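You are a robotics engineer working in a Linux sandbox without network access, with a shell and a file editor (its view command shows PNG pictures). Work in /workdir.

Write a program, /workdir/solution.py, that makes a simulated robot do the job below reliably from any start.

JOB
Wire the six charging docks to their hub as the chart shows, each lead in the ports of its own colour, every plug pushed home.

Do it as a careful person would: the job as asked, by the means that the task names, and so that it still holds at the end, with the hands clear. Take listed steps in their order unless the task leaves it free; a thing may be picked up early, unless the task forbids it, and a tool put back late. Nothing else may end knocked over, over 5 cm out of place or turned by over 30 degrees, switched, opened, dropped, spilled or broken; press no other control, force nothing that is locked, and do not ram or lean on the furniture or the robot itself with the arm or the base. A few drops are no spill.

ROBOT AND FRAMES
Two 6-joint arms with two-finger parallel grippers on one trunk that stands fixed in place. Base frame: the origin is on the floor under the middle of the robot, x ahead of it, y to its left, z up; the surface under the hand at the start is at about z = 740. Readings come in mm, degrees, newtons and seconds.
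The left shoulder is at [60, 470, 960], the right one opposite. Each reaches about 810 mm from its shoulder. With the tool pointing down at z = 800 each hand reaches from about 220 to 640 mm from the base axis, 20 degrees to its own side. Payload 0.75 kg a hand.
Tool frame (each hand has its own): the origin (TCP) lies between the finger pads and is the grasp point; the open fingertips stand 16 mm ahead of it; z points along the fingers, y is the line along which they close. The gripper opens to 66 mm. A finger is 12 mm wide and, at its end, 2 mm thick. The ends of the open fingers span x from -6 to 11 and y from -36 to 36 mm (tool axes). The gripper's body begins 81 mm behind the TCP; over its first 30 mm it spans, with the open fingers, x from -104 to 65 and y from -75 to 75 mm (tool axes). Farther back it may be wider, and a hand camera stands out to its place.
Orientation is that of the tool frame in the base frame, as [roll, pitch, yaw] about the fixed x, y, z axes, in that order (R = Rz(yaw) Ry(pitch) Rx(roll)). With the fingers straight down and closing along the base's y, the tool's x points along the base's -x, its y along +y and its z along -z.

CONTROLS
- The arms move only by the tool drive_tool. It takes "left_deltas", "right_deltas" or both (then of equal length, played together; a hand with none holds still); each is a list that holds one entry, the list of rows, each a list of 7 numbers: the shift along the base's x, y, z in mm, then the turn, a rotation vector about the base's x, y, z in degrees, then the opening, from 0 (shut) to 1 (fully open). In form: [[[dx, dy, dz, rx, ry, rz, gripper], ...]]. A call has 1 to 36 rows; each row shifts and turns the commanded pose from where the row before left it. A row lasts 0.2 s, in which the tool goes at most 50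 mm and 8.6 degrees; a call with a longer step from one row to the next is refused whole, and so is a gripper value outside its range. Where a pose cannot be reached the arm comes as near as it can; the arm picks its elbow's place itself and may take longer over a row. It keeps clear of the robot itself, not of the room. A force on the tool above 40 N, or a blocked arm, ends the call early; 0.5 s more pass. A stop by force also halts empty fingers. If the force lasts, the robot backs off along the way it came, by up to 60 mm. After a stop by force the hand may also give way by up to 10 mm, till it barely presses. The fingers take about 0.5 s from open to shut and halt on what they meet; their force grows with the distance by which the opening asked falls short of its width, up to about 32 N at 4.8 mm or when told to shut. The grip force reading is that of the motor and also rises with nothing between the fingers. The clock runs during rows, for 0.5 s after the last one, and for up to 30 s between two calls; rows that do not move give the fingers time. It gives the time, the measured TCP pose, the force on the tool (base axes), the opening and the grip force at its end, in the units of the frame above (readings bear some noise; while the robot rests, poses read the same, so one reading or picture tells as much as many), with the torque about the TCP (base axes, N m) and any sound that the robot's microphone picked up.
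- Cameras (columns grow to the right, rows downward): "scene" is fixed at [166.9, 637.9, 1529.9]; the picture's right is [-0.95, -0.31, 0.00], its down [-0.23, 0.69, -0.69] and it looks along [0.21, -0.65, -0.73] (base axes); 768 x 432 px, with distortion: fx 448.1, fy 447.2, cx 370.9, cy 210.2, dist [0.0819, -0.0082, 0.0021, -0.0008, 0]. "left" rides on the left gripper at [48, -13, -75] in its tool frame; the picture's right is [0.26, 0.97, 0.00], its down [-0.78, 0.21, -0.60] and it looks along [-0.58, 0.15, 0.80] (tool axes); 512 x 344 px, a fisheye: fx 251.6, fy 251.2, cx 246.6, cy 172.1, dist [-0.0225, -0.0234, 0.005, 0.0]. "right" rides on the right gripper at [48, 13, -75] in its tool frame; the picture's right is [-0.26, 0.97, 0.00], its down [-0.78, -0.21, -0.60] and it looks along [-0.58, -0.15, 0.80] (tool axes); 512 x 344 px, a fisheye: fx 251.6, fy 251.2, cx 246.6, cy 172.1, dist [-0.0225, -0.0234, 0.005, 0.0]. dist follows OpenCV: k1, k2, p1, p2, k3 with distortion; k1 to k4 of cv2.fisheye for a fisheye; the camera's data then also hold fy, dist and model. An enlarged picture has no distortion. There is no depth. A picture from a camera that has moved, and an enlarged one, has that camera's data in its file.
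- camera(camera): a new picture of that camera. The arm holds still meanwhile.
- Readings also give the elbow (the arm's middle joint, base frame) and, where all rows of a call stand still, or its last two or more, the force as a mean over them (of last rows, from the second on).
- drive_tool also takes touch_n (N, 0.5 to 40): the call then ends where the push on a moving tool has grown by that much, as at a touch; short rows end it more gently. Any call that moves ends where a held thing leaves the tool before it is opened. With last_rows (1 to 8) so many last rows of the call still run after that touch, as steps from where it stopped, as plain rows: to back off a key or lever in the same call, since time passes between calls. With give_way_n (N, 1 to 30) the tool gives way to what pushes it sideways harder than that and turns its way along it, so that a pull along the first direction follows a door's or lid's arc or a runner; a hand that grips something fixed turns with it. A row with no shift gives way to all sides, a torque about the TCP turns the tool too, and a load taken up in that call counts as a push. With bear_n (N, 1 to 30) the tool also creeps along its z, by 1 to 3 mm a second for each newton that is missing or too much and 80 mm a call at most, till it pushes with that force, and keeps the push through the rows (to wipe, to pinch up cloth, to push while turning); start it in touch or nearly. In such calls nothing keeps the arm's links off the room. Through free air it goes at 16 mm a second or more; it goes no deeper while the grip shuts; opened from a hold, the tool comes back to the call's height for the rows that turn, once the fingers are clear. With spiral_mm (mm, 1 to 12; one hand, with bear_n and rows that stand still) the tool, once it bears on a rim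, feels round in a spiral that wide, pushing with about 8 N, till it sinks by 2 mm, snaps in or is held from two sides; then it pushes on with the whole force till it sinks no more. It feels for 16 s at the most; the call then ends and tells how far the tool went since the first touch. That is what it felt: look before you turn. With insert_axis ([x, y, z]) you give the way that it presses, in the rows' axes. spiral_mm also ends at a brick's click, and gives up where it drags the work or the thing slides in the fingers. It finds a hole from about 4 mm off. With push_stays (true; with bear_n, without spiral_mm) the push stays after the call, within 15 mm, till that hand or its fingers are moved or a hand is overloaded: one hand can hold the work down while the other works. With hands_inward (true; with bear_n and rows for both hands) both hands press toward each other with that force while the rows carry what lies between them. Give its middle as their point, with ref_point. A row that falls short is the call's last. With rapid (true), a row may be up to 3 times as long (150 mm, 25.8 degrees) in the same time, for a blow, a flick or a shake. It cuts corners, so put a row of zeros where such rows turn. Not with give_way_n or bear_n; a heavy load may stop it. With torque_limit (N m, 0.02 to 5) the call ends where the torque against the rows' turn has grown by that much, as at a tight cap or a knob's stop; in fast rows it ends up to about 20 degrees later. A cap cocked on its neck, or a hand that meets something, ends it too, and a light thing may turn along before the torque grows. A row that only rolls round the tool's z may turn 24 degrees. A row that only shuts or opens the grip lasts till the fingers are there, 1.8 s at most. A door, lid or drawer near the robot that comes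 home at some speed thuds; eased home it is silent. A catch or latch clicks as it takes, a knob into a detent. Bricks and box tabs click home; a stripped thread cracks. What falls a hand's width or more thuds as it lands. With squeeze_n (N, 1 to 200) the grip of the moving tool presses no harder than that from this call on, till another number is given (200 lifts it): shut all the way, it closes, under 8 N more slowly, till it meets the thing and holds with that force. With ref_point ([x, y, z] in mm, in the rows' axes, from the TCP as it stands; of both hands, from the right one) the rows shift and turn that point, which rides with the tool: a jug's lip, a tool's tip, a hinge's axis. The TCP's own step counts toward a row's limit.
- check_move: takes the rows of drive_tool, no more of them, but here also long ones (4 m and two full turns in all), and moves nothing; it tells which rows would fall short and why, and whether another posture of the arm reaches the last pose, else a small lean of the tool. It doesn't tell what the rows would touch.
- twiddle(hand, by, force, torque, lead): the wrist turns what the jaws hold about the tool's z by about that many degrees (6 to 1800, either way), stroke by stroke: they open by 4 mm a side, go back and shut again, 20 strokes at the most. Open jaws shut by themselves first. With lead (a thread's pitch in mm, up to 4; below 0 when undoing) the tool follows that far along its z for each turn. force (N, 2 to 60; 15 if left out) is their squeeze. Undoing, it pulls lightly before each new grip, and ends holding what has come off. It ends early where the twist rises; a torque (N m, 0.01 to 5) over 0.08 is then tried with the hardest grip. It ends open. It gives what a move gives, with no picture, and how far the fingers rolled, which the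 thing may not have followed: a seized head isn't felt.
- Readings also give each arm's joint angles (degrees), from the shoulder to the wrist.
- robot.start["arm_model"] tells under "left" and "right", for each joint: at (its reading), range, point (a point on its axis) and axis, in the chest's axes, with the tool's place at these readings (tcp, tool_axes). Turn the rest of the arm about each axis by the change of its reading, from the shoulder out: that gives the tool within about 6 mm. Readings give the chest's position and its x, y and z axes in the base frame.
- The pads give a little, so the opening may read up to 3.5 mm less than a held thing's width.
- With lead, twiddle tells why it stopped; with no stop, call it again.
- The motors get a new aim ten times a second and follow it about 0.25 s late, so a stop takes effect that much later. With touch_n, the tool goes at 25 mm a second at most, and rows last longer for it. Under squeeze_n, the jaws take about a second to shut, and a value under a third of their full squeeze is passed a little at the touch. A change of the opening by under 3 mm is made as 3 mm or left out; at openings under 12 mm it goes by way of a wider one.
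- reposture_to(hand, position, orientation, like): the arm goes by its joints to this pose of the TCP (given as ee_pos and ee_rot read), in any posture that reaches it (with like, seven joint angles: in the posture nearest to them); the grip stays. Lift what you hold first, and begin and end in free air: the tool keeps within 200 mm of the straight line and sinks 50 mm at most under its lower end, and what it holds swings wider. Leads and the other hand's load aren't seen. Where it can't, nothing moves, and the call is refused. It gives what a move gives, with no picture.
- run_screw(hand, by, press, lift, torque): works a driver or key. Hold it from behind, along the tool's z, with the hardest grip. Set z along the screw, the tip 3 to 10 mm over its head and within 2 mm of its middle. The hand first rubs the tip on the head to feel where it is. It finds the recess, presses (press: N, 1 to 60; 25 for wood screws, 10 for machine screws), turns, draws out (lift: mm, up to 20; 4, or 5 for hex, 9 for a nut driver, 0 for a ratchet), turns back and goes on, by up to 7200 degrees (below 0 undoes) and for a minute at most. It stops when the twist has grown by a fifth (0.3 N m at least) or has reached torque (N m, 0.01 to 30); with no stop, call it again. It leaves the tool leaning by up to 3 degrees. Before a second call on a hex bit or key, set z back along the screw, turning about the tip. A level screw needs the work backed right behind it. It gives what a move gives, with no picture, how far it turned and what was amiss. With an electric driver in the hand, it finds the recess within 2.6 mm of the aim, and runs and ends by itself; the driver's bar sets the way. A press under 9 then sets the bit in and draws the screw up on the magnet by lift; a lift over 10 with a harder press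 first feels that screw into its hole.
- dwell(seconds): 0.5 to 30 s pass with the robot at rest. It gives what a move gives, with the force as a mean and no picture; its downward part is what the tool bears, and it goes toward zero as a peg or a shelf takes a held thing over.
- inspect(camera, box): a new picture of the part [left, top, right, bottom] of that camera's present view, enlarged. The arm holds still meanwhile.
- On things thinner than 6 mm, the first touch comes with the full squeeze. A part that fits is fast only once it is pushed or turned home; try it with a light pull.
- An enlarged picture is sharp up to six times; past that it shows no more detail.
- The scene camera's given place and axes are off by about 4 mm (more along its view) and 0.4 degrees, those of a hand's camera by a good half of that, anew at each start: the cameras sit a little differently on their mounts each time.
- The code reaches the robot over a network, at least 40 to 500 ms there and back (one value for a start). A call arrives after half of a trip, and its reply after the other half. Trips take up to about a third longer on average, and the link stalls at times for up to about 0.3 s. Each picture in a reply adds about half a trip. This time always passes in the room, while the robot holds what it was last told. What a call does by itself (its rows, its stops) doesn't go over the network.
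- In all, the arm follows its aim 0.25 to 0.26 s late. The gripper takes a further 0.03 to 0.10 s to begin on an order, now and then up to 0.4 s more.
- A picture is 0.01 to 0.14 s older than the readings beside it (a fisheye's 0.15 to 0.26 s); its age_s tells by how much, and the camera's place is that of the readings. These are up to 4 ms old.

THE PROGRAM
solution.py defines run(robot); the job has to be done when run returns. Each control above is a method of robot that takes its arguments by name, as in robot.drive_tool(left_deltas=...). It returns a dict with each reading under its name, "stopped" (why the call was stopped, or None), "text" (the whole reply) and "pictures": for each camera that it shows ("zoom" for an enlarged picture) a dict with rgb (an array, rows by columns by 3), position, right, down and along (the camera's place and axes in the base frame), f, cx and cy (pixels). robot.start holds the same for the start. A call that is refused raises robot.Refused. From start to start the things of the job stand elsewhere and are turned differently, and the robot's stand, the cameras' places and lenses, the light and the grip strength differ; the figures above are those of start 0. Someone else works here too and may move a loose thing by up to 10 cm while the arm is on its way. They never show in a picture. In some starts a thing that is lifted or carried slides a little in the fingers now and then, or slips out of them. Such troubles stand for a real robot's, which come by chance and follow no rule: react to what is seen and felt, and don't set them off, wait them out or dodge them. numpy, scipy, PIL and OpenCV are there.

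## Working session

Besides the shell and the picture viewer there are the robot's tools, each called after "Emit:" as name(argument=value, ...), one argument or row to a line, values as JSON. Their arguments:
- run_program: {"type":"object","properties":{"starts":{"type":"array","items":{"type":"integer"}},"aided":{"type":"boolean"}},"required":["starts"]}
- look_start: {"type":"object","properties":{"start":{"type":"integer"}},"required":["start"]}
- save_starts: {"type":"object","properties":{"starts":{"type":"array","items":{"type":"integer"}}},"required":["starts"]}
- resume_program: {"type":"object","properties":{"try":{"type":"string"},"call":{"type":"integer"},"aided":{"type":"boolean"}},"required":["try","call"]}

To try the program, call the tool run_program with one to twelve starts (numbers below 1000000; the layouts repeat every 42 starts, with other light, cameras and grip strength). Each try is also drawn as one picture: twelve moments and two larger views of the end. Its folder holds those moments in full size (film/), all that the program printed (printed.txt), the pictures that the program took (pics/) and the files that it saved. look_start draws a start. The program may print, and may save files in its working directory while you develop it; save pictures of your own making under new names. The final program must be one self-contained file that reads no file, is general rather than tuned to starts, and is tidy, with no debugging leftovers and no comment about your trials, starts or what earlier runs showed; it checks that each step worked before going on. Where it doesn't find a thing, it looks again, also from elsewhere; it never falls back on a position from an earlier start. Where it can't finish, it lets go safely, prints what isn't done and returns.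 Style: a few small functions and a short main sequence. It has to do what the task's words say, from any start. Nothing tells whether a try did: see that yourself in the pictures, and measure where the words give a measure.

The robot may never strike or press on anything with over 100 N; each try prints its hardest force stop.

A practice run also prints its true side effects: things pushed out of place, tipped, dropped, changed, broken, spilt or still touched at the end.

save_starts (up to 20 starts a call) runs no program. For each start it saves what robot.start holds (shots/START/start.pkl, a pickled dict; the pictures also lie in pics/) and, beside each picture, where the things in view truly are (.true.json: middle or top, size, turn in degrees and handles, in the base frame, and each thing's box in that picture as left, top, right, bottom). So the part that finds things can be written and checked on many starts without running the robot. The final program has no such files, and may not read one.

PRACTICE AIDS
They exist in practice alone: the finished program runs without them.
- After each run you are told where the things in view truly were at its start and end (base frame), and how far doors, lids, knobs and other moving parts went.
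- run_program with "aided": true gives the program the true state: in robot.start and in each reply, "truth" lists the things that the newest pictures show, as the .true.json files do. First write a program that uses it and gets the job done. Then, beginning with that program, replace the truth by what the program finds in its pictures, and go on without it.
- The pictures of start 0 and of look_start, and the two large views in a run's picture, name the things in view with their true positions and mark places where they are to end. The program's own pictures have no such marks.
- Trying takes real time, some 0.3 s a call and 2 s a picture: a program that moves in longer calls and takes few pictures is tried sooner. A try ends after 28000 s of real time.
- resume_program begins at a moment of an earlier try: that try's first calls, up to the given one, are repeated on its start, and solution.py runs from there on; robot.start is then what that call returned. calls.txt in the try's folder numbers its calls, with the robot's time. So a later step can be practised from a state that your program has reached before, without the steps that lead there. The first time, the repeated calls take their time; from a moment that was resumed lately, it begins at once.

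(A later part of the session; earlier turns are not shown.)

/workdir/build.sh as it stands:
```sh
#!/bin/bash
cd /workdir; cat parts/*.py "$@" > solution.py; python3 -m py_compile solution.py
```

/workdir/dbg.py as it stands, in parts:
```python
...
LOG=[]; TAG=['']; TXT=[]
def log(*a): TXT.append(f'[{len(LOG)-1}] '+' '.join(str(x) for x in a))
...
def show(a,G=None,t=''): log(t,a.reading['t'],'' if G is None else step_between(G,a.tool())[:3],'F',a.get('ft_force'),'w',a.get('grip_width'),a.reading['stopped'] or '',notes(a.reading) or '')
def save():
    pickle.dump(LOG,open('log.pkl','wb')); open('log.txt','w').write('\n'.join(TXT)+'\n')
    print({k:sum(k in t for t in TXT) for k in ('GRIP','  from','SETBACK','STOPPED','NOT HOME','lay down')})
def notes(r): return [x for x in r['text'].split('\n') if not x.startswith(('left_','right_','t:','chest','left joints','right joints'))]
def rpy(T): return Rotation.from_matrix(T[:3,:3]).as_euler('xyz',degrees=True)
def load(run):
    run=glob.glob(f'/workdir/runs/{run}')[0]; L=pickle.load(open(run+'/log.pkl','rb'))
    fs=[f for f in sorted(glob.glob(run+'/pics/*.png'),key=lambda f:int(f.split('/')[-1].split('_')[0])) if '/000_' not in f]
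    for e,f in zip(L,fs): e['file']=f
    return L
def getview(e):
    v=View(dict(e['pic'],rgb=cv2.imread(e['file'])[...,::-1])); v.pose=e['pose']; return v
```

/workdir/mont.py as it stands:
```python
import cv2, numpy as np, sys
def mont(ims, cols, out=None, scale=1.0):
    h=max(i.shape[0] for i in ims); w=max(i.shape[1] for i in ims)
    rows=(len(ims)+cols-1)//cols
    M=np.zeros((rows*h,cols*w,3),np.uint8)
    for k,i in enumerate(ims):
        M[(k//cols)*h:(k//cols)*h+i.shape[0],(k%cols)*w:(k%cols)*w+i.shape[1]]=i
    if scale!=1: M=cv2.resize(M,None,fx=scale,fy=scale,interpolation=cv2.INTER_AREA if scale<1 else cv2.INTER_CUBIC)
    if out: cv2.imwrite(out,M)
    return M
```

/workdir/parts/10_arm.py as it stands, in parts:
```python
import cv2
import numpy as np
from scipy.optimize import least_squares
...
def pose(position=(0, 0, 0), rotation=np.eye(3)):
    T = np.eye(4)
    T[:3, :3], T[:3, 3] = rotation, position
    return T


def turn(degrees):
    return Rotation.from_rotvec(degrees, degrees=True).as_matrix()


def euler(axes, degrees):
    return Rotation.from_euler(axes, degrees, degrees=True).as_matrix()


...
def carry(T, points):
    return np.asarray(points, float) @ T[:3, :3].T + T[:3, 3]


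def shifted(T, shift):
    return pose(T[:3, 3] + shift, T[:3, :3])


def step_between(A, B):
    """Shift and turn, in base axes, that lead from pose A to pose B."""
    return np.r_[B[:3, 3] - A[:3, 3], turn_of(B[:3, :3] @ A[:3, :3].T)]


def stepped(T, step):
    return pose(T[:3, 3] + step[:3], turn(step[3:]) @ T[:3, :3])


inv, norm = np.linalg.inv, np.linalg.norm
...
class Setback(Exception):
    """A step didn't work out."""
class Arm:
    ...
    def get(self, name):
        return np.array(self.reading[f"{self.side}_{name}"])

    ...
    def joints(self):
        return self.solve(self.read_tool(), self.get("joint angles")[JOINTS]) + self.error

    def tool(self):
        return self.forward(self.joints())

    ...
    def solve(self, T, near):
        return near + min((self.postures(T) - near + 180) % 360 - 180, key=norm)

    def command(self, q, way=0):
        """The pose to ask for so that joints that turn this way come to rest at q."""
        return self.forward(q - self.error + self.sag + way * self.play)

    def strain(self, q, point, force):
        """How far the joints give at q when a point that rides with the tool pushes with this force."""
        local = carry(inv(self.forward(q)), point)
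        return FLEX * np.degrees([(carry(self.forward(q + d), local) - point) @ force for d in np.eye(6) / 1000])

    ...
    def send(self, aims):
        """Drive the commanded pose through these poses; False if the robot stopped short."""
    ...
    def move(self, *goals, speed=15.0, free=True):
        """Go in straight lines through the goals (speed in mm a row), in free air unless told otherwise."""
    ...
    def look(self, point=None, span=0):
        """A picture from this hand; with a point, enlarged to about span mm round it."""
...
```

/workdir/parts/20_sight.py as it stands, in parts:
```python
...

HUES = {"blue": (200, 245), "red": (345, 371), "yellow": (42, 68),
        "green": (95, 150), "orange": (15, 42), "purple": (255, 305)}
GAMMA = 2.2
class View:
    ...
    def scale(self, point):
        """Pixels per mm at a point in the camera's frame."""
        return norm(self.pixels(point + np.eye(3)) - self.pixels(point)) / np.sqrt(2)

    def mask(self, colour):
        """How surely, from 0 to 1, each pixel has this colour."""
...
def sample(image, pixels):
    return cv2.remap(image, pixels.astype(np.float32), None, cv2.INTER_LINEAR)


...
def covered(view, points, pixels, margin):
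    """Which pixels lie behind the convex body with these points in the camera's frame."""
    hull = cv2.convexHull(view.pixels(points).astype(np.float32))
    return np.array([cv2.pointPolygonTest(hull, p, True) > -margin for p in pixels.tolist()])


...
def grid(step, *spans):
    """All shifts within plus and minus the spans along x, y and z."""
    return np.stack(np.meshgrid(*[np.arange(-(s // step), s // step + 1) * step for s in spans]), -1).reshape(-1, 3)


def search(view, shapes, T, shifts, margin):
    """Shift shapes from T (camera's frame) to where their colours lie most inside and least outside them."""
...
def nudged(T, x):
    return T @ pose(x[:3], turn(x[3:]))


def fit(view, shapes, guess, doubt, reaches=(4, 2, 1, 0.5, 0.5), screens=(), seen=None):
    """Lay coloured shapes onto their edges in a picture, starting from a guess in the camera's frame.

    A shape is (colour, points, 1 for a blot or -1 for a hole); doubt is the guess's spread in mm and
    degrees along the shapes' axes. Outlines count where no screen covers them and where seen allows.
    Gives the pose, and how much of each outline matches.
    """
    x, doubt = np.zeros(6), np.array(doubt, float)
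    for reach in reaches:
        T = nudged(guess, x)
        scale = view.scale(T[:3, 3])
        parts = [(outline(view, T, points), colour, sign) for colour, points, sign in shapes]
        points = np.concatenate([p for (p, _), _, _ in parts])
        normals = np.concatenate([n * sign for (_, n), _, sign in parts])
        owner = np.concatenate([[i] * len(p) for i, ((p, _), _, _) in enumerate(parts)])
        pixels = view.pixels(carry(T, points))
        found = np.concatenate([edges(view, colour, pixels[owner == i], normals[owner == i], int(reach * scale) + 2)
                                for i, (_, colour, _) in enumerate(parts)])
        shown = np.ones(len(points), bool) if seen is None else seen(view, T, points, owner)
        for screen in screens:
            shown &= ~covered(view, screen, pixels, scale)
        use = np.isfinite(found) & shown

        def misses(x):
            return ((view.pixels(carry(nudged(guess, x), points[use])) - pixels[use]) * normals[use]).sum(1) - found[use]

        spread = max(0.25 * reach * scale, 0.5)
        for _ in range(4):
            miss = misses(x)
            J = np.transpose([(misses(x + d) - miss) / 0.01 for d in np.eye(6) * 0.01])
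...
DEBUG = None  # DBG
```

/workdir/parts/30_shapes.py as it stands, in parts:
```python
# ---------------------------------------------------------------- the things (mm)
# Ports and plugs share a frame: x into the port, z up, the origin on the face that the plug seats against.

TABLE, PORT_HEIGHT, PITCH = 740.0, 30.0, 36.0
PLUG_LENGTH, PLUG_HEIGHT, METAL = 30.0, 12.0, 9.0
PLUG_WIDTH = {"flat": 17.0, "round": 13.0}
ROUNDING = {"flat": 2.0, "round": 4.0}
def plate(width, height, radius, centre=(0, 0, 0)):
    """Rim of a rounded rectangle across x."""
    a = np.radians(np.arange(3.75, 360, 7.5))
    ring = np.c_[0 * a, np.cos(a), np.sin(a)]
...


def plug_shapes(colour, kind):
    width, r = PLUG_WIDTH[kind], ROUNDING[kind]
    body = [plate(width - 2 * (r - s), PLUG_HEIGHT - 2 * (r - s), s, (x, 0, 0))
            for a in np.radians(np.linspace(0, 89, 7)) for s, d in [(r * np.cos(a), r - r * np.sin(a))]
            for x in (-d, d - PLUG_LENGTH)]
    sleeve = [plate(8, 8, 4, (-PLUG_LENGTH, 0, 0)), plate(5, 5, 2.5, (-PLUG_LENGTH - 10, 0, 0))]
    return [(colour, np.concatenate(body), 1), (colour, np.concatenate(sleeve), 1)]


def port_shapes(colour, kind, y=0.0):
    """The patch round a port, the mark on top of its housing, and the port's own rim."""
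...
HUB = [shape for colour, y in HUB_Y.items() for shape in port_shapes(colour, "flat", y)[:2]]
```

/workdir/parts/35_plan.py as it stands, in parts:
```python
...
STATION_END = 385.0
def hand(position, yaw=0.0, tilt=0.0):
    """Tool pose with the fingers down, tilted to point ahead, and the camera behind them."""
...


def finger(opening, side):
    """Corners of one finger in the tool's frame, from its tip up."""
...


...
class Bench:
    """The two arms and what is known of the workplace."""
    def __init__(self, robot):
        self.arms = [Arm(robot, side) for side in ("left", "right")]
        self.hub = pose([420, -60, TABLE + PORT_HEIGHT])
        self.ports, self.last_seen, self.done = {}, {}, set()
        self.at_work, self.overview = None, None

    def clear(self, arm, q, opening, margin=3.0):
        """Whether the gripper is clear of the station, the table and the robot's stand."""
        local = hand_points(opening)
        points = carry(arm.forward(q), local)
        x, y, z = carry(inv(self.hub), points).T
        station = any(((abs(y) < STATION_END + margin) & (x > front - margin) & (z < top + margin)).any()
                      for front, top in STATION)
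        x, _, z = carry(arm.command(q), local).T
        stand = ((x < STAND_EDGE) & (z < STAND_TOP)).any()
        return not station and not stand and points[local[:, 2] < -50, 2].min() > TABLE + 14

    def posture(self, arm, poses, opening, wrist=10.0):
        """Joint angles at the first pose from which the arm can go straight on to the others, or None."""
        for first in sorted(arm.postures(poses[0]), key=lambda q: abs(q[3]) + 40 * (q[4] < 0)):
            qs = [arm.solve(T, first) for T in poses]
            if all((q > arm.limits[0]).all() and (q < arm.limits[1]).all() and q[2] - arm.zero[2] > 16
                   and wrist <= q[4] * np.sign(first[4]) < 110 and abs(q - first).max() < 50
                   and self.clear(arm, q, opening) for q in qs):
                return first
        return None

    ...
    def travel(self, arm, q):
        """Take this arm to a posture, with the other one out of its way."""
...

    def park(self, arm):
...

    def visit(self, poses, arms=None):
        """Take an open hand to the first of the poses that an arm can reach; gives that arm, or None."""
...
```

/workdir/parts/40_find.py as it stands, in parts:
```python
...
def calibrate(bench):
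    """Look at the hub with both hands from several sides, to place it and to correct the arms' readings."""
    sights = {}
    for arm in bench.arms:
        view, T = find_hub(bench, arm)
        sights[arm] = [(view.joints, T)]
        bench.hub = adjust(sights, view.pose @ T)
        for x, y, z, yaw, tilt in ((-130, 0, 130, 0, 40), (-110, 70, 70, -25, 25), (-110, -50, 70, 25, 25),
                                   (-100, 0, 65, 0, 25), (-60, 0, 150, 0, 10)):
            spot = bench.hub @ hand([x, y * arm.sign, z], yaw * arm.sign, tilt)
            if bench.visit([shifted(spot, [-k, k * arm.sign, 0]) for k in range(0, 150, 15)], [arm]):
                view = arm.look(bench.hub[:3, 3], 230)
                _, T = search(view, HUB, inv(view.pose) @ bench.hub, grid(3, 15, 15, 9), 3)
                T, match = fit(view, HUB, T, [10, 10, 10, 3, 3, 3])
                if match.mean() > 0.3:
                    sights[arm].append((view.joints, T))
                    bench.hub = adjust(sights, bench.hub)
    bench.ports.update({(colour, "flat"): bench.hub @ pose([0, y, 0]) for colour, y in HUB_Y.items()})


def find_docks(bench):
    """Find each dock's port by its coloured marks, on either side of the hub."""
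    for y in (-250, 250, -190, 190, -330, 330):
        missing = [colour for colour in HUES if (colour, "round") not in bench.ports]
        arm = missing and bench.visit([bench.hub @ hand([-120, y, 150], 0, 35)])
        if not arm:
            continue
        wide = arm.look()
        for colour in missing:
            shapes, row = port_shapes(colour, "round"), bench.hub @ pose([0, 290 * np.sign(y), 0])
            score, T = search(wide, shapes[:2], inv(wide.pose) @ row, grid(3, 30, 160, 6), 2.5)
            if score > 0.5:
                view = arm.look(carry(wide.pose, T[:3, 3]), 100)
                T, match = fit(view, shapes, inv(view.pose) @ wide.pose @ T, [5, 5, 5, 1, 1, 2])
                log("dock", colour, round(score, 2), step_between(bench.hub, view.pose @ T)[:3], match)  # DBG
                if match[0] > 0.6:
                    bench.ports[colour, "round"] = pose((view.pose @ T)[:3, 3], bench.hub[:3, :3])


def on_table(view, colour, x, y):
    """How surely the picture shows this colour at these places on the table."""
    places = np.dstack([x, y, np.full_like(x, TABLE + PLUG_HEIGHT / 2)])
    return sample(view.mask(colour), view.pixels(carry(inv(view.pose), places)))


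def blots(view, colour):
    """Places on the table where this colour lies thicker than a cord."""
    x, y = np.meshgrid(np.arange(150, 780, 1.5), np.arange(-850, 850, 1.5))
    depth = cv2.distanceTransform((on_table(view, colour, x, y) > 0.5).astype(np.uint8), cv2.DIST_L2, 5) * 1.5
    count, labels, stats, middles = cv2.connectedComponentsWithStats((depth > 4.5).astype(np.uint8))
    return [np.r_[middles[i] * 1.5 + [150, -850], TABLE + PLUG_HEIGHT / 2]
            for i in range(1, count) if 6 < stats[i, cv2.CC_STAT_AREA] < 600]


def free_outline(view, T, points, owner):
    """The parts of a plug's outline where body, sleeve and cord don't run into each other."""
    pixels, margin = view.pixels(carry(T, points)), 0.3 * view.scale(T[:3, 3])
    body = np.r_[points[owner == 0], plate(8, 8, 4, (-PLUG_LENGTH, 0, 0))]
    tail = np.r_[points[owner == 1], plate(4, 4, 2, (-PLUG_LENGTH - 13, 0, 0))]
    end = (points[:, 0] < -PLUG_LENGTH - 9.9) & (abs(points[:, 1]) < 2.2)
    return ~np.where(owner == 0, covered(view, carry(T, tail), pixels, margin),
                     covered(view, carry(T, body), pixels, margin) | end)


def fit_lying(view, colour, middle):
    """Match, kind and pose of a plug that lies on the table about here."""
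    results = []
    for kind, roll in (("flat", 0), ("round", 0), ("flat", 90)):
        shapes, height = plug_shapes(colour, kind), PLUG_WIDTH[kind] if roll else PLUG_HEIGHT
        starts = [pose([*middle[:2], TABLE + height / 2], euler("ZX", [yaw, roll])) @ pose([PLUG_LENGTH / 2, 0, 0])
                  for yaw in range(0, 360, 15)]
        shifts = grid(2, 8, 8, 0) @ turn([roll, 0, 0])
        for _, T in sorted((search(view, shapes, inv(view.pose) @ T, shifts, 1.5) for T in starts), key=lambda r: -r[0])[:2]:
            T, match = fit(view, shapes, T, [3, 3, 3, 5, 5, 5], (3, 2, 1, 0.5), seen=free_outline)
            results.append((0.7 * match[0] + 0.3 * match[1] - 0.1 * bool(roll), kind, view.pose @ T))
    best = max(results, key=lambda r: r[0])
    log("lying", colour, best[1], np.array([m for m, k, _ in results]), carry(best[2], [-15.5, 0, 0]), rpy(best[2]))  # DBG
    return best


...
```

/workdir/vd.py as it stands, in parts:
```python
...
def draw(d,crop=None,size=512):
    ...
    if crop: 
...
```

```bash
cd /workdir && cp -r parts parts_016 && python3 - <<'EOF'
import re
def sub(f,a,b):
    s=open(f).read(); assert s.count(a)==1,(f,a,s.count(a)); open(f,'w').write(s.replace(a,b))
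f='parts/20_sight.py'
sub(f,'"yellow": (42, 68)','"yellow": (39, 68)'); sub(f,'"orange": (15, 42)','"orange": (15, 39)')
sub(f,'''def fit(view, shapes, guess, doubt, reaches=(4, 2, 1, 0.5, 0.5), screens=(), seen=None):
    """Lay coloured shapes onto their edges in a picture, starting from a guess in the camera's frame.

    A shape is (colour, points, 1 for a blot or -1 for a hole); doubt is the guess's spread in mm and
    degrees along the shapes' axes. Outlines count where no screen covers them and where seen allows.
    Gives the pose, and how much of each outline matches.
    """
    x, doubt = np.zeros(6), np.array(doubt, float)
''','''def fit(view, shapes, guess, doubt, reaches=(2, 1, 0.5, 0.5), seen=None, start=None):
    """Lay coloured shapes onto their edges in a picture; gives their pose and how much of each outline matches.

    A shape is (colour, points, 1 for a blot or -1 for a hole). The guess is a pose in the camera's frame,
    doubt its spread in mm and degrees along the shapes' axes. Outlines count only where seen allows.
    """
    x, doubt = step_between(np.eye(4), np.eye(4) if start is None else inv(guess) @ start), np.array(doubt, float)
''')
sub(f,'''        for screen in screens:
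            shown &= ~covered(view, screen, pixels, scale)
''','')
f='parts/30_shapes.py'
sub(f,'''# Ports and plugs share a frame: x into the port, z up, the origin on the face that the plug seats against.
''','''# Frames have x into the port and z up; a port's origin is on its face, a plug's in the middle of its body.
''')
sub(f,'''PLUG_LENGTH, PLUG_HEIGHT, METAL = 30.0, 12.0, 9.0
''','''NOSE, PLUG_HEIGHT = 15.0, 12.0
SEAT = pose([-NOSE, 0, 0])
''')
sub(f,'for x in (-d, d - PLUG_LENGTH)]','for x in (NOSE - d, d - NOSE)]')
sub(f,'[plate(8, 8, 4, (-PLUG_LENGTH, 0, 0)), plate(5, 5, 2.5, (-PLUG_LENGTH - 10, 0, 0))]','[plate(8.4, 8.4, 4.2, (-NOSE, 0, 0)), plate(5.6, 5.6, 2.8, (-NOSE - 10, 0, 0))]')
f='parts/40_find.py'
sub(f,'T, match = fit(view, HUB, T, [10, 10, 10, 3, 3, 3])','T, match = fit(view, HUB, T, [10, 10, 10, 3, 3, 3], (4, 2, 1, 0.5, 0.5))')
sub(f,'T, [5, 5, 5, 1, 1, 2])','T, [5, 5, 5, 1, 1, 2], (4, 2, 1, 0.5, 0.5))')
s=open(f).read(); s=s[:s.index('def on_table')]
s+='''def on_table(view, colour, x, y):
    """How surely the picture shows this colour at these places on the table."""
    places = np.dstack([x, y, np.full_like(x, TABLE + PLUG_HEIGHT / 2)])
    return sample(view.mask(colour), view.pixels(carry(inv(view.pose), places)))


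def clutter(view, colour, plug, xs, ys):
    """How much of an area, given in a plug's frame, is taken up by the other leads."""
    x, y, _ = carry(plug, np.dstack(np.meshgrid(xs, ys, [0]))).T
    return sum(on_table(view, other, x, y).mean() for other in HUES if other != colour)


def blots(view, colour):
    """Places on the table where this colour lies thicker than a cord."""
    x, y = np.meshgrid(np.arange(150, 780, 1.5), np.arange(-850, 850, 1.5))
    depth = cv2.distanceTransform((on_table(view, colour, x, y) > 0.5).astype(np.uint8), cv2.DIST_L2, 5) * 1.5
    count, labels, stats, middles = cv2.connectedComponentsWithStats((depth > 4.5).astype(np.uint8))
    return [np.r_[middles[i] * 1.5 + [150, -850], TABLE + PLUG_HEIGHT / 2]
            for i in range(1, count) if 3 < stats[i, cv2.CC_STAT_AREA] < 600]


def free_outline(view, T, points, owner):
    """The parts of a plug's outline where body, sleeve and cord don't run into each other."""
    pixels, margin = view.pixels(carry(T, points)), 0.3 * view.scale(T[:3, 3])
    body = np.r_[points[owner == 0], plate(8, 8, 4, (-NOSE, 0, 0))]
    tail = np.r_[points[owner == 1], plate(4, 4, 2, (-NOSE - 13, 0, 0))]
    end = points[:, 0] < -NOSE - 9.9
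    return ~np.where(owner == 0, covered(view, carry(T, tail), pixels, margin),
                     covered(view, carry(T, body), pixels, margin) | end)


def refit_lying(view, colour, kind, plug, reach):
    """Match and pose of a plug that lies within reach mm of this pose."""
    shapes = plug_shapes(colour, kind)
    _, T = search(view, shapes, inv(view.pose) @ plug, grid(2, reach, reach, 0) @ plug[:3, :3], 1.5)
    T, match = fit(view, shapes, T, [3, 3, 3, 12, 5, 5], (3, 2, 1, 1, 0.5), free_outline)
    return 0.7 * match[0] + 0.3 * match[1], view.pose @ T


def fit_lying(view, colour, kinds, middle):
    """Match, kind and pose of a plug that lies on the table about here."""
    results = []
    for kind, roll in [("round", 0), *[("flat", roll) for roll in (0, 30, -30, 90)]]:
        if kind in kinds and not (roll and max(r[0] for r in results) > 0.85):
            shapes, shifts = plug_shapes(colour, kind), grid(2, 8, 8, 0) @ turn([roll, 0, 0])
            starts = [pose(middle + [0, 0, 2.5 * bool(roll)], euler("ZX", [yaw, roll])) for yaw in range(0, 360, 15)]
            _, T = max((search(view, shapes, inv(view.pose) @ T, shifts, 1.5) for T in starts), key=lambda r: r[0])
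            for half_turn in (np.eye(4), pose(rotation=euler("XZX", [-roll, 180, roll]))):
                match, plug = refit_lying(view, colour, kind, view.pose @ T @ half_turn, 6)
                results.append((match - 0.05 * bool(roll), kind, plug))
    best = max(results, key=lambda r: r[0])
    log("lying", colour, best[1], np.array([m for m, k, _ in results]), best[2][:3, 3], rpy(best[2]))  # DBG
    return best


def find_plug(bench, colour, kind):
    """Pose of a loose plug and a close picture of it; the table is searched from where it was last seen outward."""
    port, seated = bench.ports[colour, kind], [k for k in PLUG_WIDTH if k != kind and (colour, k) in bench.home]
    guess = bench.last_seen.get((colour, kind), carry(port, [-130, 0.3 * (port[1, 3] - bench.hub[1, 3]), 0]))
    spots = [(x, y, tilt, ahead) for y in range(-600, 601, 150)
             for x, tilt, ahead in ((320, -15, 290), (320, 12, 420), (390, 18, 560))]
    tried, doubtful = [], []
    for x, y, tilt, _ in sorted(spots, key=lambda s: norm(guess[:2] - [s[3], s[1]]))[:18]:
        arm = bench.visit([hand([x, y, 1000], 0, tilt)])
        if arm is None:
            continue
        TAG[0] = "wide"  # DBG
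        bench.overview = arm.look()
        TAG[0] = "blot"  # DBG
        for middle in sorted(blots(bench.overview, colour), key=lambda m: norm(m - guess)):
            x, y, _ = carry(inv(bench.hub), middle)
            if (x < -5 or abs(y) > STATION_END) and sum(norm(middle - m) < 15 for m in tried) < 4:
                tried.append(middle)
                view = arm.look(middle, 90)
                match, found, plug = fit_lying(view, colour, set(PLUG_WIDTH) - set(seated), middle)
                if match > 0.35 and abs(plug[2, 3] - TABLE - 8) < 9:
                    bench.last_seen[colour, found] = middle
                    if found == kind:
                        if match > 0.6 or any(norm(plug[:3, 3] - p[:3, 3]) < 5 and plug[:3, 0] @ p[:3, 0] > 0.97 for p in doubtful):
                            return plug, view
                        doubtful.append(plug)
    raise Setback("it was not found")
'''
open(f,'w').write(s)
f='parts/35_plan.py'
sub(f,'''self.ports, self.last_seen, self.done = {}, {}, set()''','''self.ports, self.last_seen = {}, {}
        self.pushed, self.home = [], set()''')
EOF
cat > parts/50_work.py <<'EOF'


# ---------------------------------------------------------------- taking a plug and laying it down

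HOVER = 55.0
TILTS = (25, 30, 20, 35, 40, 45)
HOLDS = (-1, -5, -9, 3, -20, 8, -33)  # places along a plug to take it by; with the first four it can be plugged in


def grip_pose(tilt, lean=0.0, twist=0.0, along=HOLDS[0], opening=28.0):
    """The tool's pose in the frame of a lying plug, with the fingertips on the table."""
    R = euler("ZX", [twist, lean]) @ hand((0, 0, 0), 0, tilt)[:3, :3]
    tips = np.r_[finger(opening, 1)[0], finger(opening, -1)[0]] - [0, 0, 12]
    return pose([along, 0, -PLUG_HEIGHT / 2 - (tips @ R[2]).min()], R) @ pose([0, 0, -12])


def levelled(plug):
    """The frame in which a plug is gripped: level, and half a plug's height above the table."""
    return pose([*plug[:2, 3], TABLE + PLUG_HEIGHT / 2], turn([0, 0, np.degrees(np.arctan2(plug[1, 0], plug[0, 0]))]))


def roll_of(plug):
    """How far a plug is rolled off its broad side."""
    return (np.degrees(np.arctan2(plug[2, 1], plug[2, 2])) + 90) % 180 - 90


def way_in(bench, key, grip):
    """Tool poses for plugging in: beside the port's axis, on it, home, and lifted off."""
    port, mate = bench.ports[key], bench.ports.get((key[0], "round" if key[1] == "flat" else "flat"), bench.hub)
    aside = 32 * np.sign(mate[1, 3] - port[1, 3])
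    return [port @ pose(shift) @ SEAT @ grip for shift in ([-55, aside, 18], [-38, 0, 0], [0, 0, 0], [-10, 0, 55])]


def way_down(place, grip):
    return [shifted(place @ grip, [0, 0, HOVER]), place @ grip]


def direct_grips(bench, key):
    """Arms and tilts with which a plug can be put into its port, the best first."""
    return [(arm, tilt) for tilt in TILTS for arm in bench.arms
            if bench.posture(arm, way_in(bench, key, grip_pose(tilt)), 20, 12) is not None]


def choose_grip(bench, key, plug, view):
    """Arm, posture and (tilt, lean, twist, along) to take a plug with; and whether that serves to plug it in."""
    level, roll = levelled(plug), roll_of(plug) * (key[1] == "flat")
    sides = np.outer([1, -1], PLUG_WIDTH[key[1]] / 2 + np.arange(-2, 8)).ravel()
    crowded = [clutter(view, key[0], level, x + np.arange(-9, 10), sides) for x in HOLDS]
    along = HOLDS[np.argmin(crowded + 0.004 * np.arange(len(HOLDS)) ** 2)]
    log("crowded", np.array(crowded), along, round(roll))  # DBG
    usual = np.clip((roll + 45) % 90 - 45, -24, 24) * 0.8 * (abs(roll) > 6)
    direct = direct_grips(bench, key) if abs(roll) < 45 and along in HOLDS[:4] else []
    options = [(arm, (tilt, usual + lean, 0, along), True) for leans in ((0,), (6, -6), (12, -12))
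               for arm, tilt in direct for lean in leans]
    others = [(tilt, lean, twist + back, along) for tilt in (20, 10, 0, 32, 44) for lean in (0, 8, -8, 15, -15, 22, -22)
              for twist in (0, 15, -15, 30, -30) for back in (0, 180)]
    others.sort(key=lambda g: abs(g[0] - 20) / 4 + abs(g[1]) + abs((g[2] + 90) % 180 - 90) * 0.7 + g[2] / 60)
    options += [(arm, angles, False) for angles in others for arm in bench.arms]
    for plugs in (bench.home, ()):
        for arm, angles, serves in options:
            q = bench.posture(arm, way_down(level, grip_pose(*angles)), 30, plugs=plugs)
            if q is not None:
                return arm, q, angles, serves
    raise Setback("no hand can take it where it lies")


def pick(arm, key, plug, angles):
    """Take a plug off the table from above it; gives its expected pose in the hand camera's frame."""
    side, depth = np.median(arm.pad_sides or [0]), np.median(arm.pad_depths or [0])
    opening = PLUG_WIDTH[key[1]] + (10 if arm.pad_sides else 18) + 12 * abs(np.sin(np.radians(angles[2])))
    grip, arm.opening = grip_pose(*angles, opening) @ pose([0, -side, 0]), 50
    arm.move(shifted(levelled(plug) @ grip, [0, 0, 32]))
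    TAG[0] = "hover"  # DBG
    match, seen = refit_lying(arm.look(plug[:3, 3], 75), *key, plug, 12)
    log("hover", round(match, 2), step_between(plug, seen))  # DBG
    if match < 0.3 or seen[:3, 0] @ plug[:3, 0] < 0.96:
        raise Setback("it doesn't lie as it was seen")
    goal, arm.opening = levelled(seen) @ grip, opening
    goal[2, 3] += seen[2, 3] - TABLE - PLUG_HEIGHT / 2
    arm.move(shifted(goal, [0, 0, 15]), speed=4)
    arm.move(shifted(goal, [0, 0, depth - 3 * (not arm.pad_depths) - 1.5]), speed=5, free=False)
    show(arm, goal, "down")  # DBG
    if abs(angles[1]) < 10:
        arm.pad_depths.append(min(arm.tool()[2, 3] - goal[2, 3], depth + 3))
    arm.grip(0)
    show(arm, goal, "shut")  # DBG
    held = inv(arm.tool()) @ shifted(seen, [0, 0, depth])
    arm.move(shifted(goal, [0, 0, 12] - 15 * levelled(plug)[:3, 0]), shifted(goal, [0, 0, HOVER]), speed=10)
    if not holds(arm):
        raise Setback("the fingers missed it")
    return inv(arm.mount) @ pose([held[0, 3], side, held[2, 3]], inv(grip_pose(angles[0]))[:3, :3])


def holds(arm):
    return arm.opening == 0 and arm.get("grip_width") > 1.5


def lay_down(bench, arm, key, angles, tip=False):
    """Lay the held plug on a bare spot from which it can be plugged in; with tip, so that it falls flat."""
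    port, direct = bench.ports[key], direct_grips(bench, key)

    def cost(place):
        crowded = clutter(bench.overview, key[0], place, np.arange(-30, 27, 3), np.arange(-22, 23, 3))
        tether = [norm(place[:3, 3] - bench.ports[k][:3, 3]) - 300 for k in bench.home if k[0] == key[0]]
        return norm(place[:3, 3] - port[:3, 3]) + 2000 * crowded + 40 * abs(place[1, 0]) + 10 * max(tether + [0])

    places = sorted((port @ pose([ahead, aside, PLUG_HEIGHT / 2 - PORT_HEIGHT], turn([0, 0, yaw])) for yaw in (0, 45, -45, 90, -90)
                     for ahead in range(-85, -215, -30) for aside in range(-180, 181, 30)), key=cost)
    grips = [grip_pose(angles[0], lean, 180 * (angles[2] > 90), angles[3], 18) for lean in ((40, -40) if tip else (0,))]
    for strict in (True, False):
        for place in places:
            if strict and all(bench.posture(a, way_down(place, grip_pose(t)), 30) is None for a, t in direct):
                continue
            for grip in grips:
                q = bench.posture(arm, way_down(place, grip), 30)
                if q is not None:
                    log("lay down", carry(inv(port), place[:3, 3]), rpy(place), strict, tip)  # DBG
                    bench.travel(arm, q)
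                    return release(bench, arm, key, place @ grip)
    raise Setback("there is no place to lay it down")


def release(bench, arm, key, goal):
    """Lower the hand to the goal, let go and rise again."""
    bench.last_seen[key] = goal[:3, 3]
    arm.move(shifted(goal, [0, 0, np.median(arm.pad_depths or [0]) + 2]), speed=8, free=False)
    arm.grip(30)
    arm.move(shifted(goal, [0, 0, HOVER]), speed=10)


# ---------------------------------------------------------------- plugging in

OFFSETS = ((0, 0), (0, 0), (0, 1.3), (0, -1.3), (1, 0), (-1, 0))
FORCES = (0, 8, 14, 19, 23, 27, 30)


def between_fingers(view, T, points, owner):
    """The parts of a held plug's outline that the fingers neither hide nor shade."""
    return free_outline(view, T, points, owner) & ~((abs(points[:, 1]) > 4) & (abs(points[:, 0]) < 12))


def measure_held(arm, key, expected):
    """Pose of the held plug in the hand camera's frame."""
    if not holds(arm):
        raise Setback("it is not in the fingers")
    TAG[0] = "held"  # DBG
    view, shapes = arm.look(carry(arm.tool() @ arm.mount @ expected, [-3, 0, 0]), 60), plug_shapes(*key)
    results = []
    for pitch in (0, -10, 10, -22, 22):
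        _, T = search(view, shapes, nudged(expected, [0, 0, 0, 0, pitch, 0]), grid(1, 6, 2 if arm.pad_sides else 6, 2), 1.2)
        T, match = fit(view, shapes, expected, [3, 3, 1, 2 if key[1] == "flat" else 10, 8, 1], seen=between_fingers, start=T)
        results.append((match.mean(), T))
        if match.mean() > 0.85:
            break
    match, T = max(results, key=lambda r: r[0])
    log("held", np.array([m for m, _ in results]), step_between(np.eye(4), inv(expected) @ T), arm.get("grip_width"))  # DBG
    LOG[-1].update(H=T, H0=expected, key=key)  # DBG
    if match < 0.45 or abs(arm.get("grip_width") - PLUG_WIDTH[key[1]] + 1.2) > 1.8:
        raise Setback("it doesn't sit well in the fingers")
    arm.pad_sides.append((arm.mount @ T)[1, 3])
    if key[1] == "round":
        T = nudged(T, [0, 0, 0, -roll_of(grip_pose(25) @ arm.mount @ T), 0, 0])
    return T


def measure_port(view, key, port, seen=None):
    """Match and pose of a port that is expected about here."""
    shapes = port_shapes(*key)
    _, T = search(view, shapes, inv(view.pose) @ port, grid(1, 6, 7, 5), 1.2)
    T, match = fit(view, shapes, T, [4, 4, 4, 0.4, 0.4, 0.4], seen=seen)
    log("port", step_between(port, view.pose @ T)[:3], match)  # DBG
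    LOG[-1].update(T=T, key=key)  # DBG
    return np.sort(match)[1:].mean(), pose((view.pose @ T)[:3, 3], port[:3, :3])


def push(arm, port, seat):
    """Push the held plug along the port's axis, harder and harder; True once it has gone in."""
    axis, snapped = port[:3, 0], False

    def depth():
        return (arm.tool()[:3, 3] - seat[:3, 3]) @ axis

    for force in FORCES:
        goal = shifted(seat, axis * np.clip(depth() + 2, -7, 0))
        q = arm.solve(goal, arm.joints())
        way = np.sign(q - arm.solve(shifted(goal, -5 * axis), q))
        step = step_between(arm.aim, arm.command(q + arm.strain(q, port[:3, 3], force * axis), way))
        went = arm.send([stepped(arm.aim, step * min(k / 3, 1)) for k in range(1, 6)])
        log("  push", force, step_between(seat, arm.tool())[:3], arm.get("ft_force"), notes(arm.reading) or "")  # DBG
        snapped = "snap" in arm.reading["text"]
        if snapped or not went or norm(arm.get("ft_force")) > 35:
            break
    arm.move(arm.tool(), free=False)
    LOG[-1].update(snapped=snapped, seat=arm.tool() @ arm.mount)  # DBG
    return snapped or depth() > -3


def let_go(arm, key, port):
    arm.grip(PLUG_WIDTH[key[1]] + 10)
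    arm.move(shifted(arm.tool(), port[:3, :3] @ [-10, 0, HOVER]), speed=8)


def insert(bench, arm, key, expected):
    """Put the held plug into its port and let go of it; a miss is drawn back and tried a little aside."""
    port, half = bench.ports[key], PLUG_WIDTH[key[1]] / 2

    def past_fingers(view, T, points, owner):
        return (abs(points[:, 1] * arm.sign + 5.5) < half + 5) & (points[:, 2] > -12.5)

    def way(held):
        poses = way_in(bench, key, inv(arm.mount @ held))
        return poses, bench.posture(arm, poses, 20, 6)

    _, q = way(expected)
    if q is None:
        raise Setback("the port is out of reach with this grip")
    bench.travel(arm, q)
    for dy, dz in OFFSETS:
        held = measure_held(arm, key, expected)
        (aside, ahead, _, _), q = way(held)
        if q is None:
            raise Setback("it has slid too far in the fingers")
        arm.move(ahead, speed=8)
        TAG[0] = "port"  # DBG
        match, seen = measure_port(arm.look(carry(port, [0, 0, 3]), 80), key, port, past_fingers)
        if match > 0.4:
            seat = seen @ pose([0, dy, dz]) @ SEAT @ inv(arm.mount @ held)
            arm.move(shifted(seat, -24 * port[:3, 0]), speed=5)
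            arm.move(shifted(seat, -14 * port[:3, 0]), speed=3)
            log("  from", step_between(seat, arm.tool()))  # DBG
            bench.pushed.append(key)
            if push(arm, seen, seat):
                return let_go(arm, key, port)
        arm.move(ahead, aside, speed=6)
    raise Setback("it doesn't go in")


def look_at_port(bench, key):
    """Look down on a port; gives its pose and the gap between it and its plug (None if the port is empty)."""
    port, shapes = bench.ports[key], plug_shapes(*key)
    arm, tilt = direct_grips(bench, key)[0]
    bench.visit([way_in(bench, key, grip_pose(tilt))[3]], [arm])
    TAG[0] = "check"  # DBG
    view = arm.look(carry(port, [-12, 0, 5]), 95)
    match, seen = measure_port(view, key, port)
    seat = inv(view.pose) @ (seen if match > 0.25 else port) @ SEAT
    score, plug = search(view, shapes, seat @ pose([-3, 0, 0]), grid(0.5, 5, 0.5, 0), 1.0)
    plug, sure = fit(view, shapes, seat, [5, 1, 0.3, 1 if key[1] == "flat" else 15, 1, 2], seen=free_outline, start=plug)
    log("home?", round(score, 2), step_between(np.eye(4), inv(seat) @ plug), sure)  # DBG
    return view.pose @ seat @ inv(SEAT), -(inv(seat) @ plug)[0, 3] if score > 0.25 else None


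def press_home(bench, key, port, gap):
    """Take hold of a plug that stands off its port, and push it home."""
    arm, tilt = direct_grips(bench, key)[0]
    seat = port @ SEAT @ grip_pose(tilt) @ pose([0, -np.median(arm.pad_sides or [0]), 0])
    arm.opening = PLUG_WIDTH[key[1]] + 10
    arm.move(shifted(seat, port[:3, :3] @ [-gap - 2, 0, 22]), speed=8)
    arm.move(shifted(seat, port[:3, :3] @ [-gap - 2, 0, 0]), speed=5, free=False)
    arm.grip(0)
    log("PRESS", key, arm.get("grip_width"))  # DBG
    bench.pushed.append(key)
    try:
        push(arm, port, seat)
    finally:
        let_go(arm, key, port)


# ---------------------------------------------------------------- the job


def fetch(bench, key):
    """Take a loose plug and plug it in, or lay it down where it can be taken better."""
    plug, view = find_plug(bench, *key)
    arm, q, angles, serves = choose_grip(bench, key, plug, view)
    log("GRIP", key, arm.side, angles, serves, arm.reading["t"])  # DBG
    bench.travel(arm, q)
    try:
        held = pick(arm, key, plug, angles)
        if serves:
            insert(bench, arm, key, held)
    finally:
        if holds(arm):
            lay_down(bench, arm, key, angles, key[1] == "flat" and 8 < arm.get("grip_width") < 13)


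def recover(bench):
    """After a setback, set down whatever the working hand still holds, and raise it."""
    arm = bench.at_work
    with suppress(Setback):
        if arm and holds(arm):
            arm.move(shifted(arm.tool(), [0, 0, TABLE + 20 - arm.tool()[2, 3]]), speed=6, free=False)
    with suppress(Setback):
        if arm and arm.tool()[2, 3] < TABLE + HOVER:
            arm.grip(max(arm.opening, 30))
            arm.move(shifted(arm.tool(), [0, 0, TABLE + HOVER + 15 - arm.tool()[2, 3]]), speed=10)


def connect(bench, key):
    """Bring one plug home from wherever it is, and see that it is."""
    bench.home.discard(key)
    for _ in range(8):
        try:
            port, gap = look_at_port(bench, key) if key in bench.pushed else (None, None)
            if gap is None:
                fetch(bench, key)
            elif gap > 0.9:
                press_home(bench, key, port, gap)
            else:
                return bench.home.add(key)
        except Setback as setback:
            log("SETBACK", setback)  # DBG
            recover(bench)


def nearest_first(bench, kind):
    """The plugs of one kind, those next to the ports first, so that no cord is drawn over the rest."""
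    keys = [key for key in bench.ports if key[1] == kind]
    for key in keys:
        with suppress(Setback):
            find_plug(bench, *key)
    return sorted(keys, key=lambda key: -bench.last_seen.get(key, [0])[0])


def run(robot):
    bench = Bench(robot)
    try:
        for arm in bench.arms:
            bench.park(arm)
        calibrate(bench)
        find_docks(bench)
        LOG[0].update(hub=bench.hub, ports=bench.ports)  # DBG
        for kind in PLUG_WIDTH:
            for key in nearest_first(bench, kind):
                connect(bench, key)
                log("RESULT", key, key in bench.home)  # DBG
        for _ in range(3):
            pushes = len(bench.pushed)
            log("PASS")  # DBG
            for key in sorted(bench.ports, key=lambda key: bench.ports[key][1, 3]):
                connect(bench, key)
            if len(bench.pushed) == pushes:
                break
        bench.park(bench.at_work)
    except Setback as setback:
        print("Stopped:", setback)
        recover(bench)
    finally:  # DBG
        save()  # DBG
    missing = [f"{colour} {kind}" for colour in HUES for kind in PLUG_WIDTH if (colour, kind) not in bench.home]
    print("Not plugged in: " + ", ".join(missing) if missing else "All twelve plugs are home.")
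EOF
python3 - <<'EOF'
def sub(f,a,b):
    s=open(f).read(); assert s.count(a)==1,(f,a,s.count(a)); open(f,'w').write(s.replace(a,b))
sub('/workdir/parts/10_arm.py','import cv2\n','from contextlib import suppress\n\nimport cv2\n')
f='/workdir/parts/35_plan.py'
sub(f,'''    def clear(self, arm, q, opening, margin=3.0):
        """Whether the gripper is clear of the station, the table and the robot's stand."""''','''    def clear(self, arm, q, opening, margin=3.0, plugs=()):
        """Whether the gripper is clear of the station, the table, the robot's stand and these seated plugs."""''')
sub(f,'''        x, _, z = carry(arm.command(q), local).T
''','''        for key in plugs:
            station |= (abs(carry(inv(self.ports[key]), points) + [22, 0, 10]) < [26, 14, 20]).all(axis=1).any()
        x, _, z = carry(arm.command(q), local).T
''')
sub(f,'def posture(self, arm, poses, opening, wrist=10.0):','def posture(self, arm, poses, opening, wrist=10.0, plugs=()):')
sub(f,'and self.clear(arm, q, opening) for q in qs)','and self.clear(arm, q, opening, plugs=plugs) for q in qs)')
sub('/workdir/dbg.py',"'NOT HOME'","'PRESS'")
EOF
./build.sh dbg.py && cat > t6.py <<'EOF'
import solution as S, time
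from solution import *
from vd import draw
from mont import mont
L=load('016_start0'); ims=[]
for i,c,mid in [(25,'purple',[356,-252,746]),(39,'green',[455,-209,746]),(45,'green',[458,-211,746]),(52,'green',[457,-210,746]),(64,'green',[475,-112,746]),(77,'blue',[409,-7,746]),(107,'yellow',[316,-70,746]),(137,'purple',[441,-425,746]),(144,'orange',[492,-384,746]),(248,'yellow',[467,-85,746]),(250,'yellow',[326,142,746]),(271,'blue',[444,283,746])]:
    t=time.time(); v=getview(L[i]); m,k,T=fit_lying(v,c,{'flat','round'},np.array(mid,float)); print(i,TXT[-1],round(time.time()-t,1))
    S.DEBUG=[]; refit_lying(v,c,k,T,0); ims.append(draw(S.DEBUG[-1],1.6,380)); S.DEBUG=None
mont(ims,4,'v/a.png',1)
EOF
python3 t6.py
```

```text
25 [-1] lying purple flat [0.39 0.29 0.72 0.54 0.39 0.4  0.58 0.37 0.34 0.19] [ 355.33 -250.97  746.08] [ -3.4   -2.03 108.93] 0.2
39 [-1] lying green flat [0.39 0.21 0.42 0.22 0.49 0.33 0.5  0.34 0.39 0.26] [ 456.24 -210.65  747.94] [-34.21  -3.68 103.95] 0.2
45 [-1] lying green flat [0.33 0.17 0.51 0.4  0.46 0.35 0.47 0.31 0.26 0.24] [ 458.21 -210.09  745.77] [  0.13  -2.02 102.49] 0.2
52 [-1] lying green flat [0.45 0.23 0.55 0.21 0.34 0.34 0.48 0.39 0.5  0.33] [ 457.25 -209.08  745.54] [  2.83  -1.08 101.95] 0.2
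64 [-1] lying green flat [0.27 0.26 0.7  0.43 0.68 0.58 0.91 0.39] [ 475.67 -111.76  746.98] [-16.54   3.04  18.24] 0.2
77 [-1] lying blue flat [0.29 0.26 0.99 0.65] [409.11  -7.15 743.86] [  6.09   3.42 -21.66] 0.1
107 [-1] lying yellow flat [0.45 0.27 0.94 0.58] [315.76 -70.64 745.47] [ -0.25  -0.7  -90.54] 0.1
137 [-1] lying purple round [1.   0.6  0.22 0.16] [ 441.59 -425.81  743.95] [  4.44  -0.61 -76.43] 0.1
144 [-1] lying orange round [1.   0.61 0.47 0.23] [ 492.46 -385.38  746.4 ] [-10.26  -2.48 -54.39] 0.1
248 [-1] lying yellow flat [0.27 0.2  0.08 0.1  0.07 0.13 0.29 0.06 0.05 0.04] [454.84 -79.52 747.44] [-24.25  -3.15 166.84] 0.2
250 [-1] lying yellow round [1.   0.32 0.34 0.21] [326.32 143.07 743.53] [-3.58 -0.99 99.35] 0.1
271 [-1] lying blue round [0.81 0.38 0.31 0.21 0.49 0.16 0.38 0.17 0.41 0.13] [443.56 283.79 743.56] [-11.12   1.58  77.98] 0.2
```

View /workdir/v/a.png

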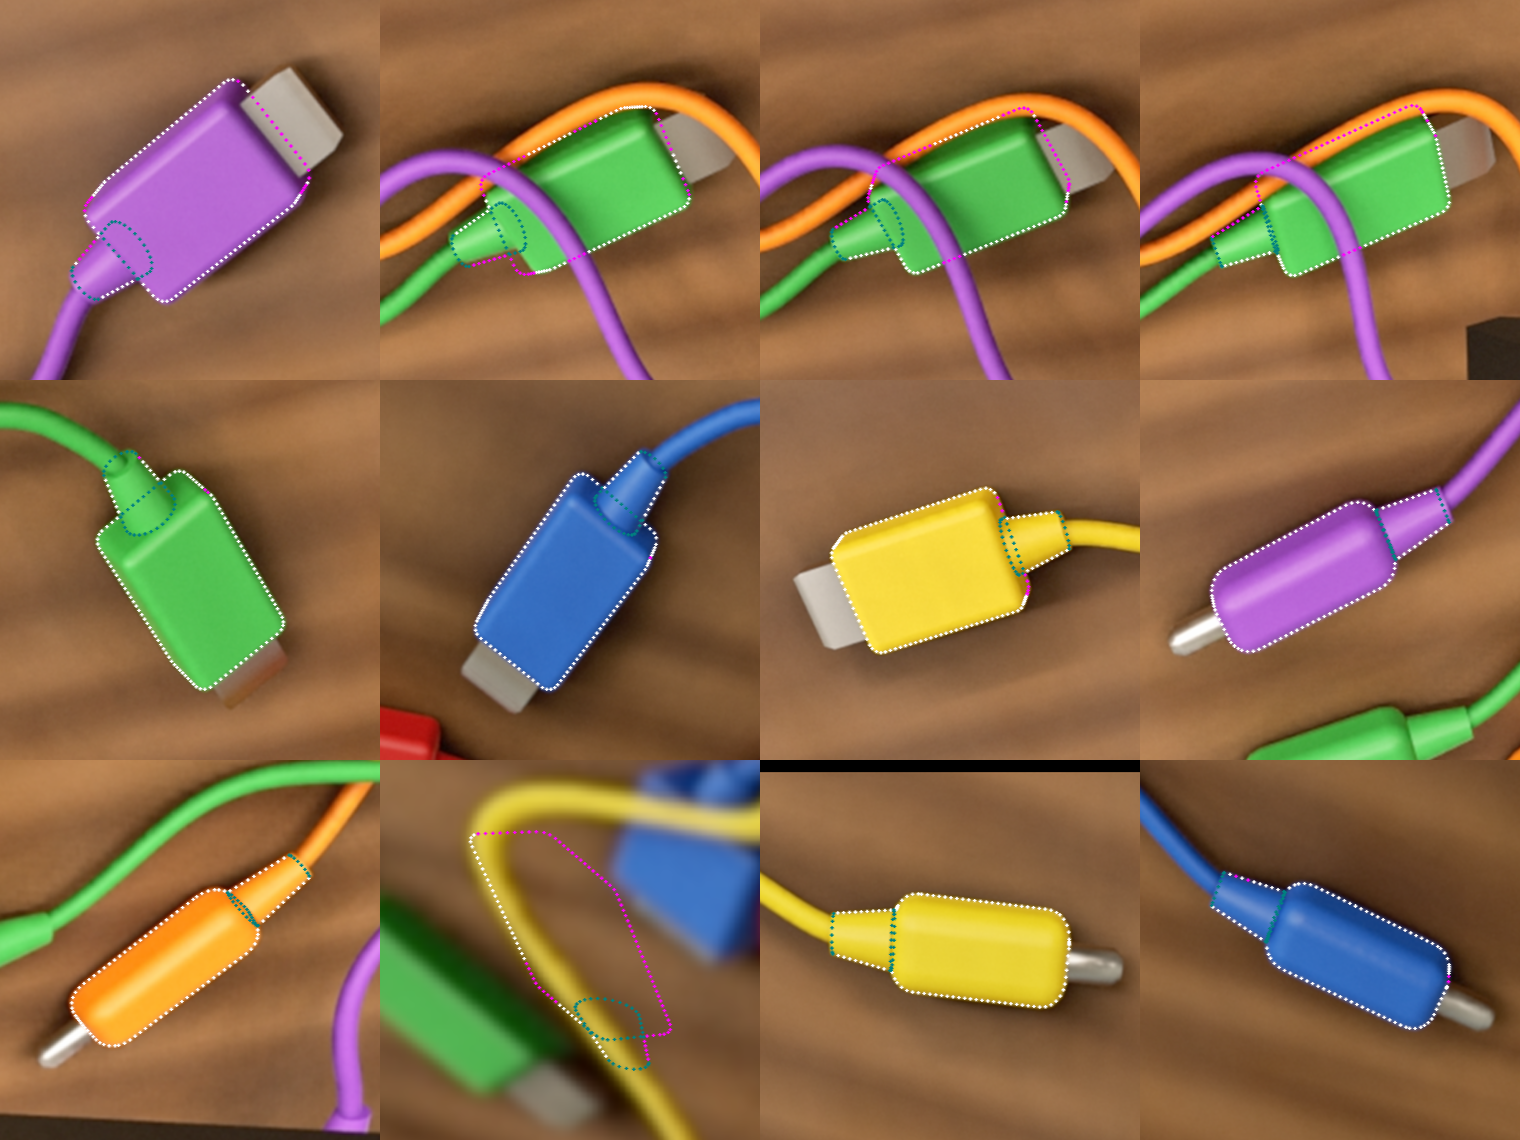

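```bash
cd /workdir && sed -i 's/match - 0.05 \* bool(roll)/match - 0.1 * bool(roll)/' parts/40_find.py && ./build.sh dbg.py && cat > t7.py <<'EOF'
import solution as S, time
from solution import *
from vd import draw
from mont import mont
L=load('016_start0'); ims=[]
class A: pass
for i,j,i0 in [(28,29,28),(35,36,35),(100,103,100),(102,103,100),(110,111,110),(140,141,140),(150,151,150),(157,None,157),(159,None,157),(161,None,157),(274,None,274),(276,None,274)]:
    e=L[i]; v=getview(e); a=A(); a.opening=0; a.get=lambda n:e['w']; a.look=lambda *x:v; a.tool=lambda:e['tool']; a.mount=e['mount']; a.pad_sides=[0] if i not in(28,157) else []
    S.LOG[:]=[{}]; S.DEBUG=[]
    H0=L[i0]['H0']@SEAT
    T=measure_held(a,e['key'],H0); print(i,TXT[-1])
    if j:
        p=L[j]; W=p['pose']@p['T']; W=pose(W[:3,3],L[0]['hub'][:3,:3]); true=inv(p['seat'])@W
        tip=lambda T:carry(inv(true),carry(T,[15+5,0,0]))-[5,0,0]
        print('    tip err new',tip(T),'old',tip(e['H']@SEAT),'prior',tip(H0))
    k=int(np.argmax([d[2].sum()/d[3].sum() for d in S.DEBUG])); ims.append(draw(S.DEBUG[k],1.3,380))
mont(ims,4,'v/a.png',1)
EOF
python3 t7.py
```

```text
28 [0] held [0.97] [-1.12  2.07  0.83 -0.1  -1.35  0.74] 15.9
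    tip err new [1.94 0.08 0.35] old [0.94 0.38 0.68] prior [ 3.05 -2.26 -0.96]
35 [0] held [0.95] [-0.76  0.04  0.99  0.06  0.34  0.73] 15.9
    tip err new [ 1.96  0.02 -0.63] old [ 1.78 -0.06 -0.58] prior [ 2.73 -0.28 -1.49]
100 [0] held [0.77 0.81 0.8  0.78 0.59] [ 3.11 -0.69  0.94  1.25 -3.77  0.14] 16.2
    tip err new [ 1.49 -0.16 -1.69] old [-1.87  0.73 -0.41] prior [-1.6   0.48 -3.93]
102 [0] held [0.8  0.75 0.63 0.58 0.64] [ 2.62 -0.83  1.14 -0.03 -5.12  0.41] 15.9
    tip err new [ 0.96 -0.19 -1.02] old [-2.15  0.61 -0.03] prior [-1.6   0.48 -3.93]
110 [0] held [0.71 0.75 0.76 0.77 0.17] [-0.52 -0.3   0.77 -0.11 -2.94  0.11] 15.9
    tip err new [-2.07  0.63  1.53] old [-1.45  0.43  1.02] prior [-1.57  0.88 -0.29]
140 [0] held [0.98] [ 0.88 -0.19 -0.05 -2.3  -0.57 -0.29] 11.9
    tip err new [ 0.02 -0.38 -0.64] old [ 1.8  -0.46 -1.47] prior [-0.86 -0.08 -0.77]
150 [0] held [0.98] [ 0.9  -0.08 -0.14 -1.41 -0.17 -0.31] 11.9
    tip err new [-0.6  -0.06 -0.26] old [-0.63 -0.28 -0.22] prior [-1.5   0.11 -0.17]
157 [0] held [0.98] [0.79 1.17 0.05 0.29 0.56 0.12] 11.9
159 [0] held [0.98] [0.78 1.28 0.07 2.68 0.3  0.  ] 11.9
161 [0] held [0.98] [0.77 1.25 0.16 1.73 0.45 0.03] 11.9
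274 [0] held [1.] [ 1.24  0.55  0.12  1.11 -0.8   0.05] 11.9
276 [0] held [1.] [ 1.22  0.56  0.17  1.85 -0.69  0.  ] 11.9
```

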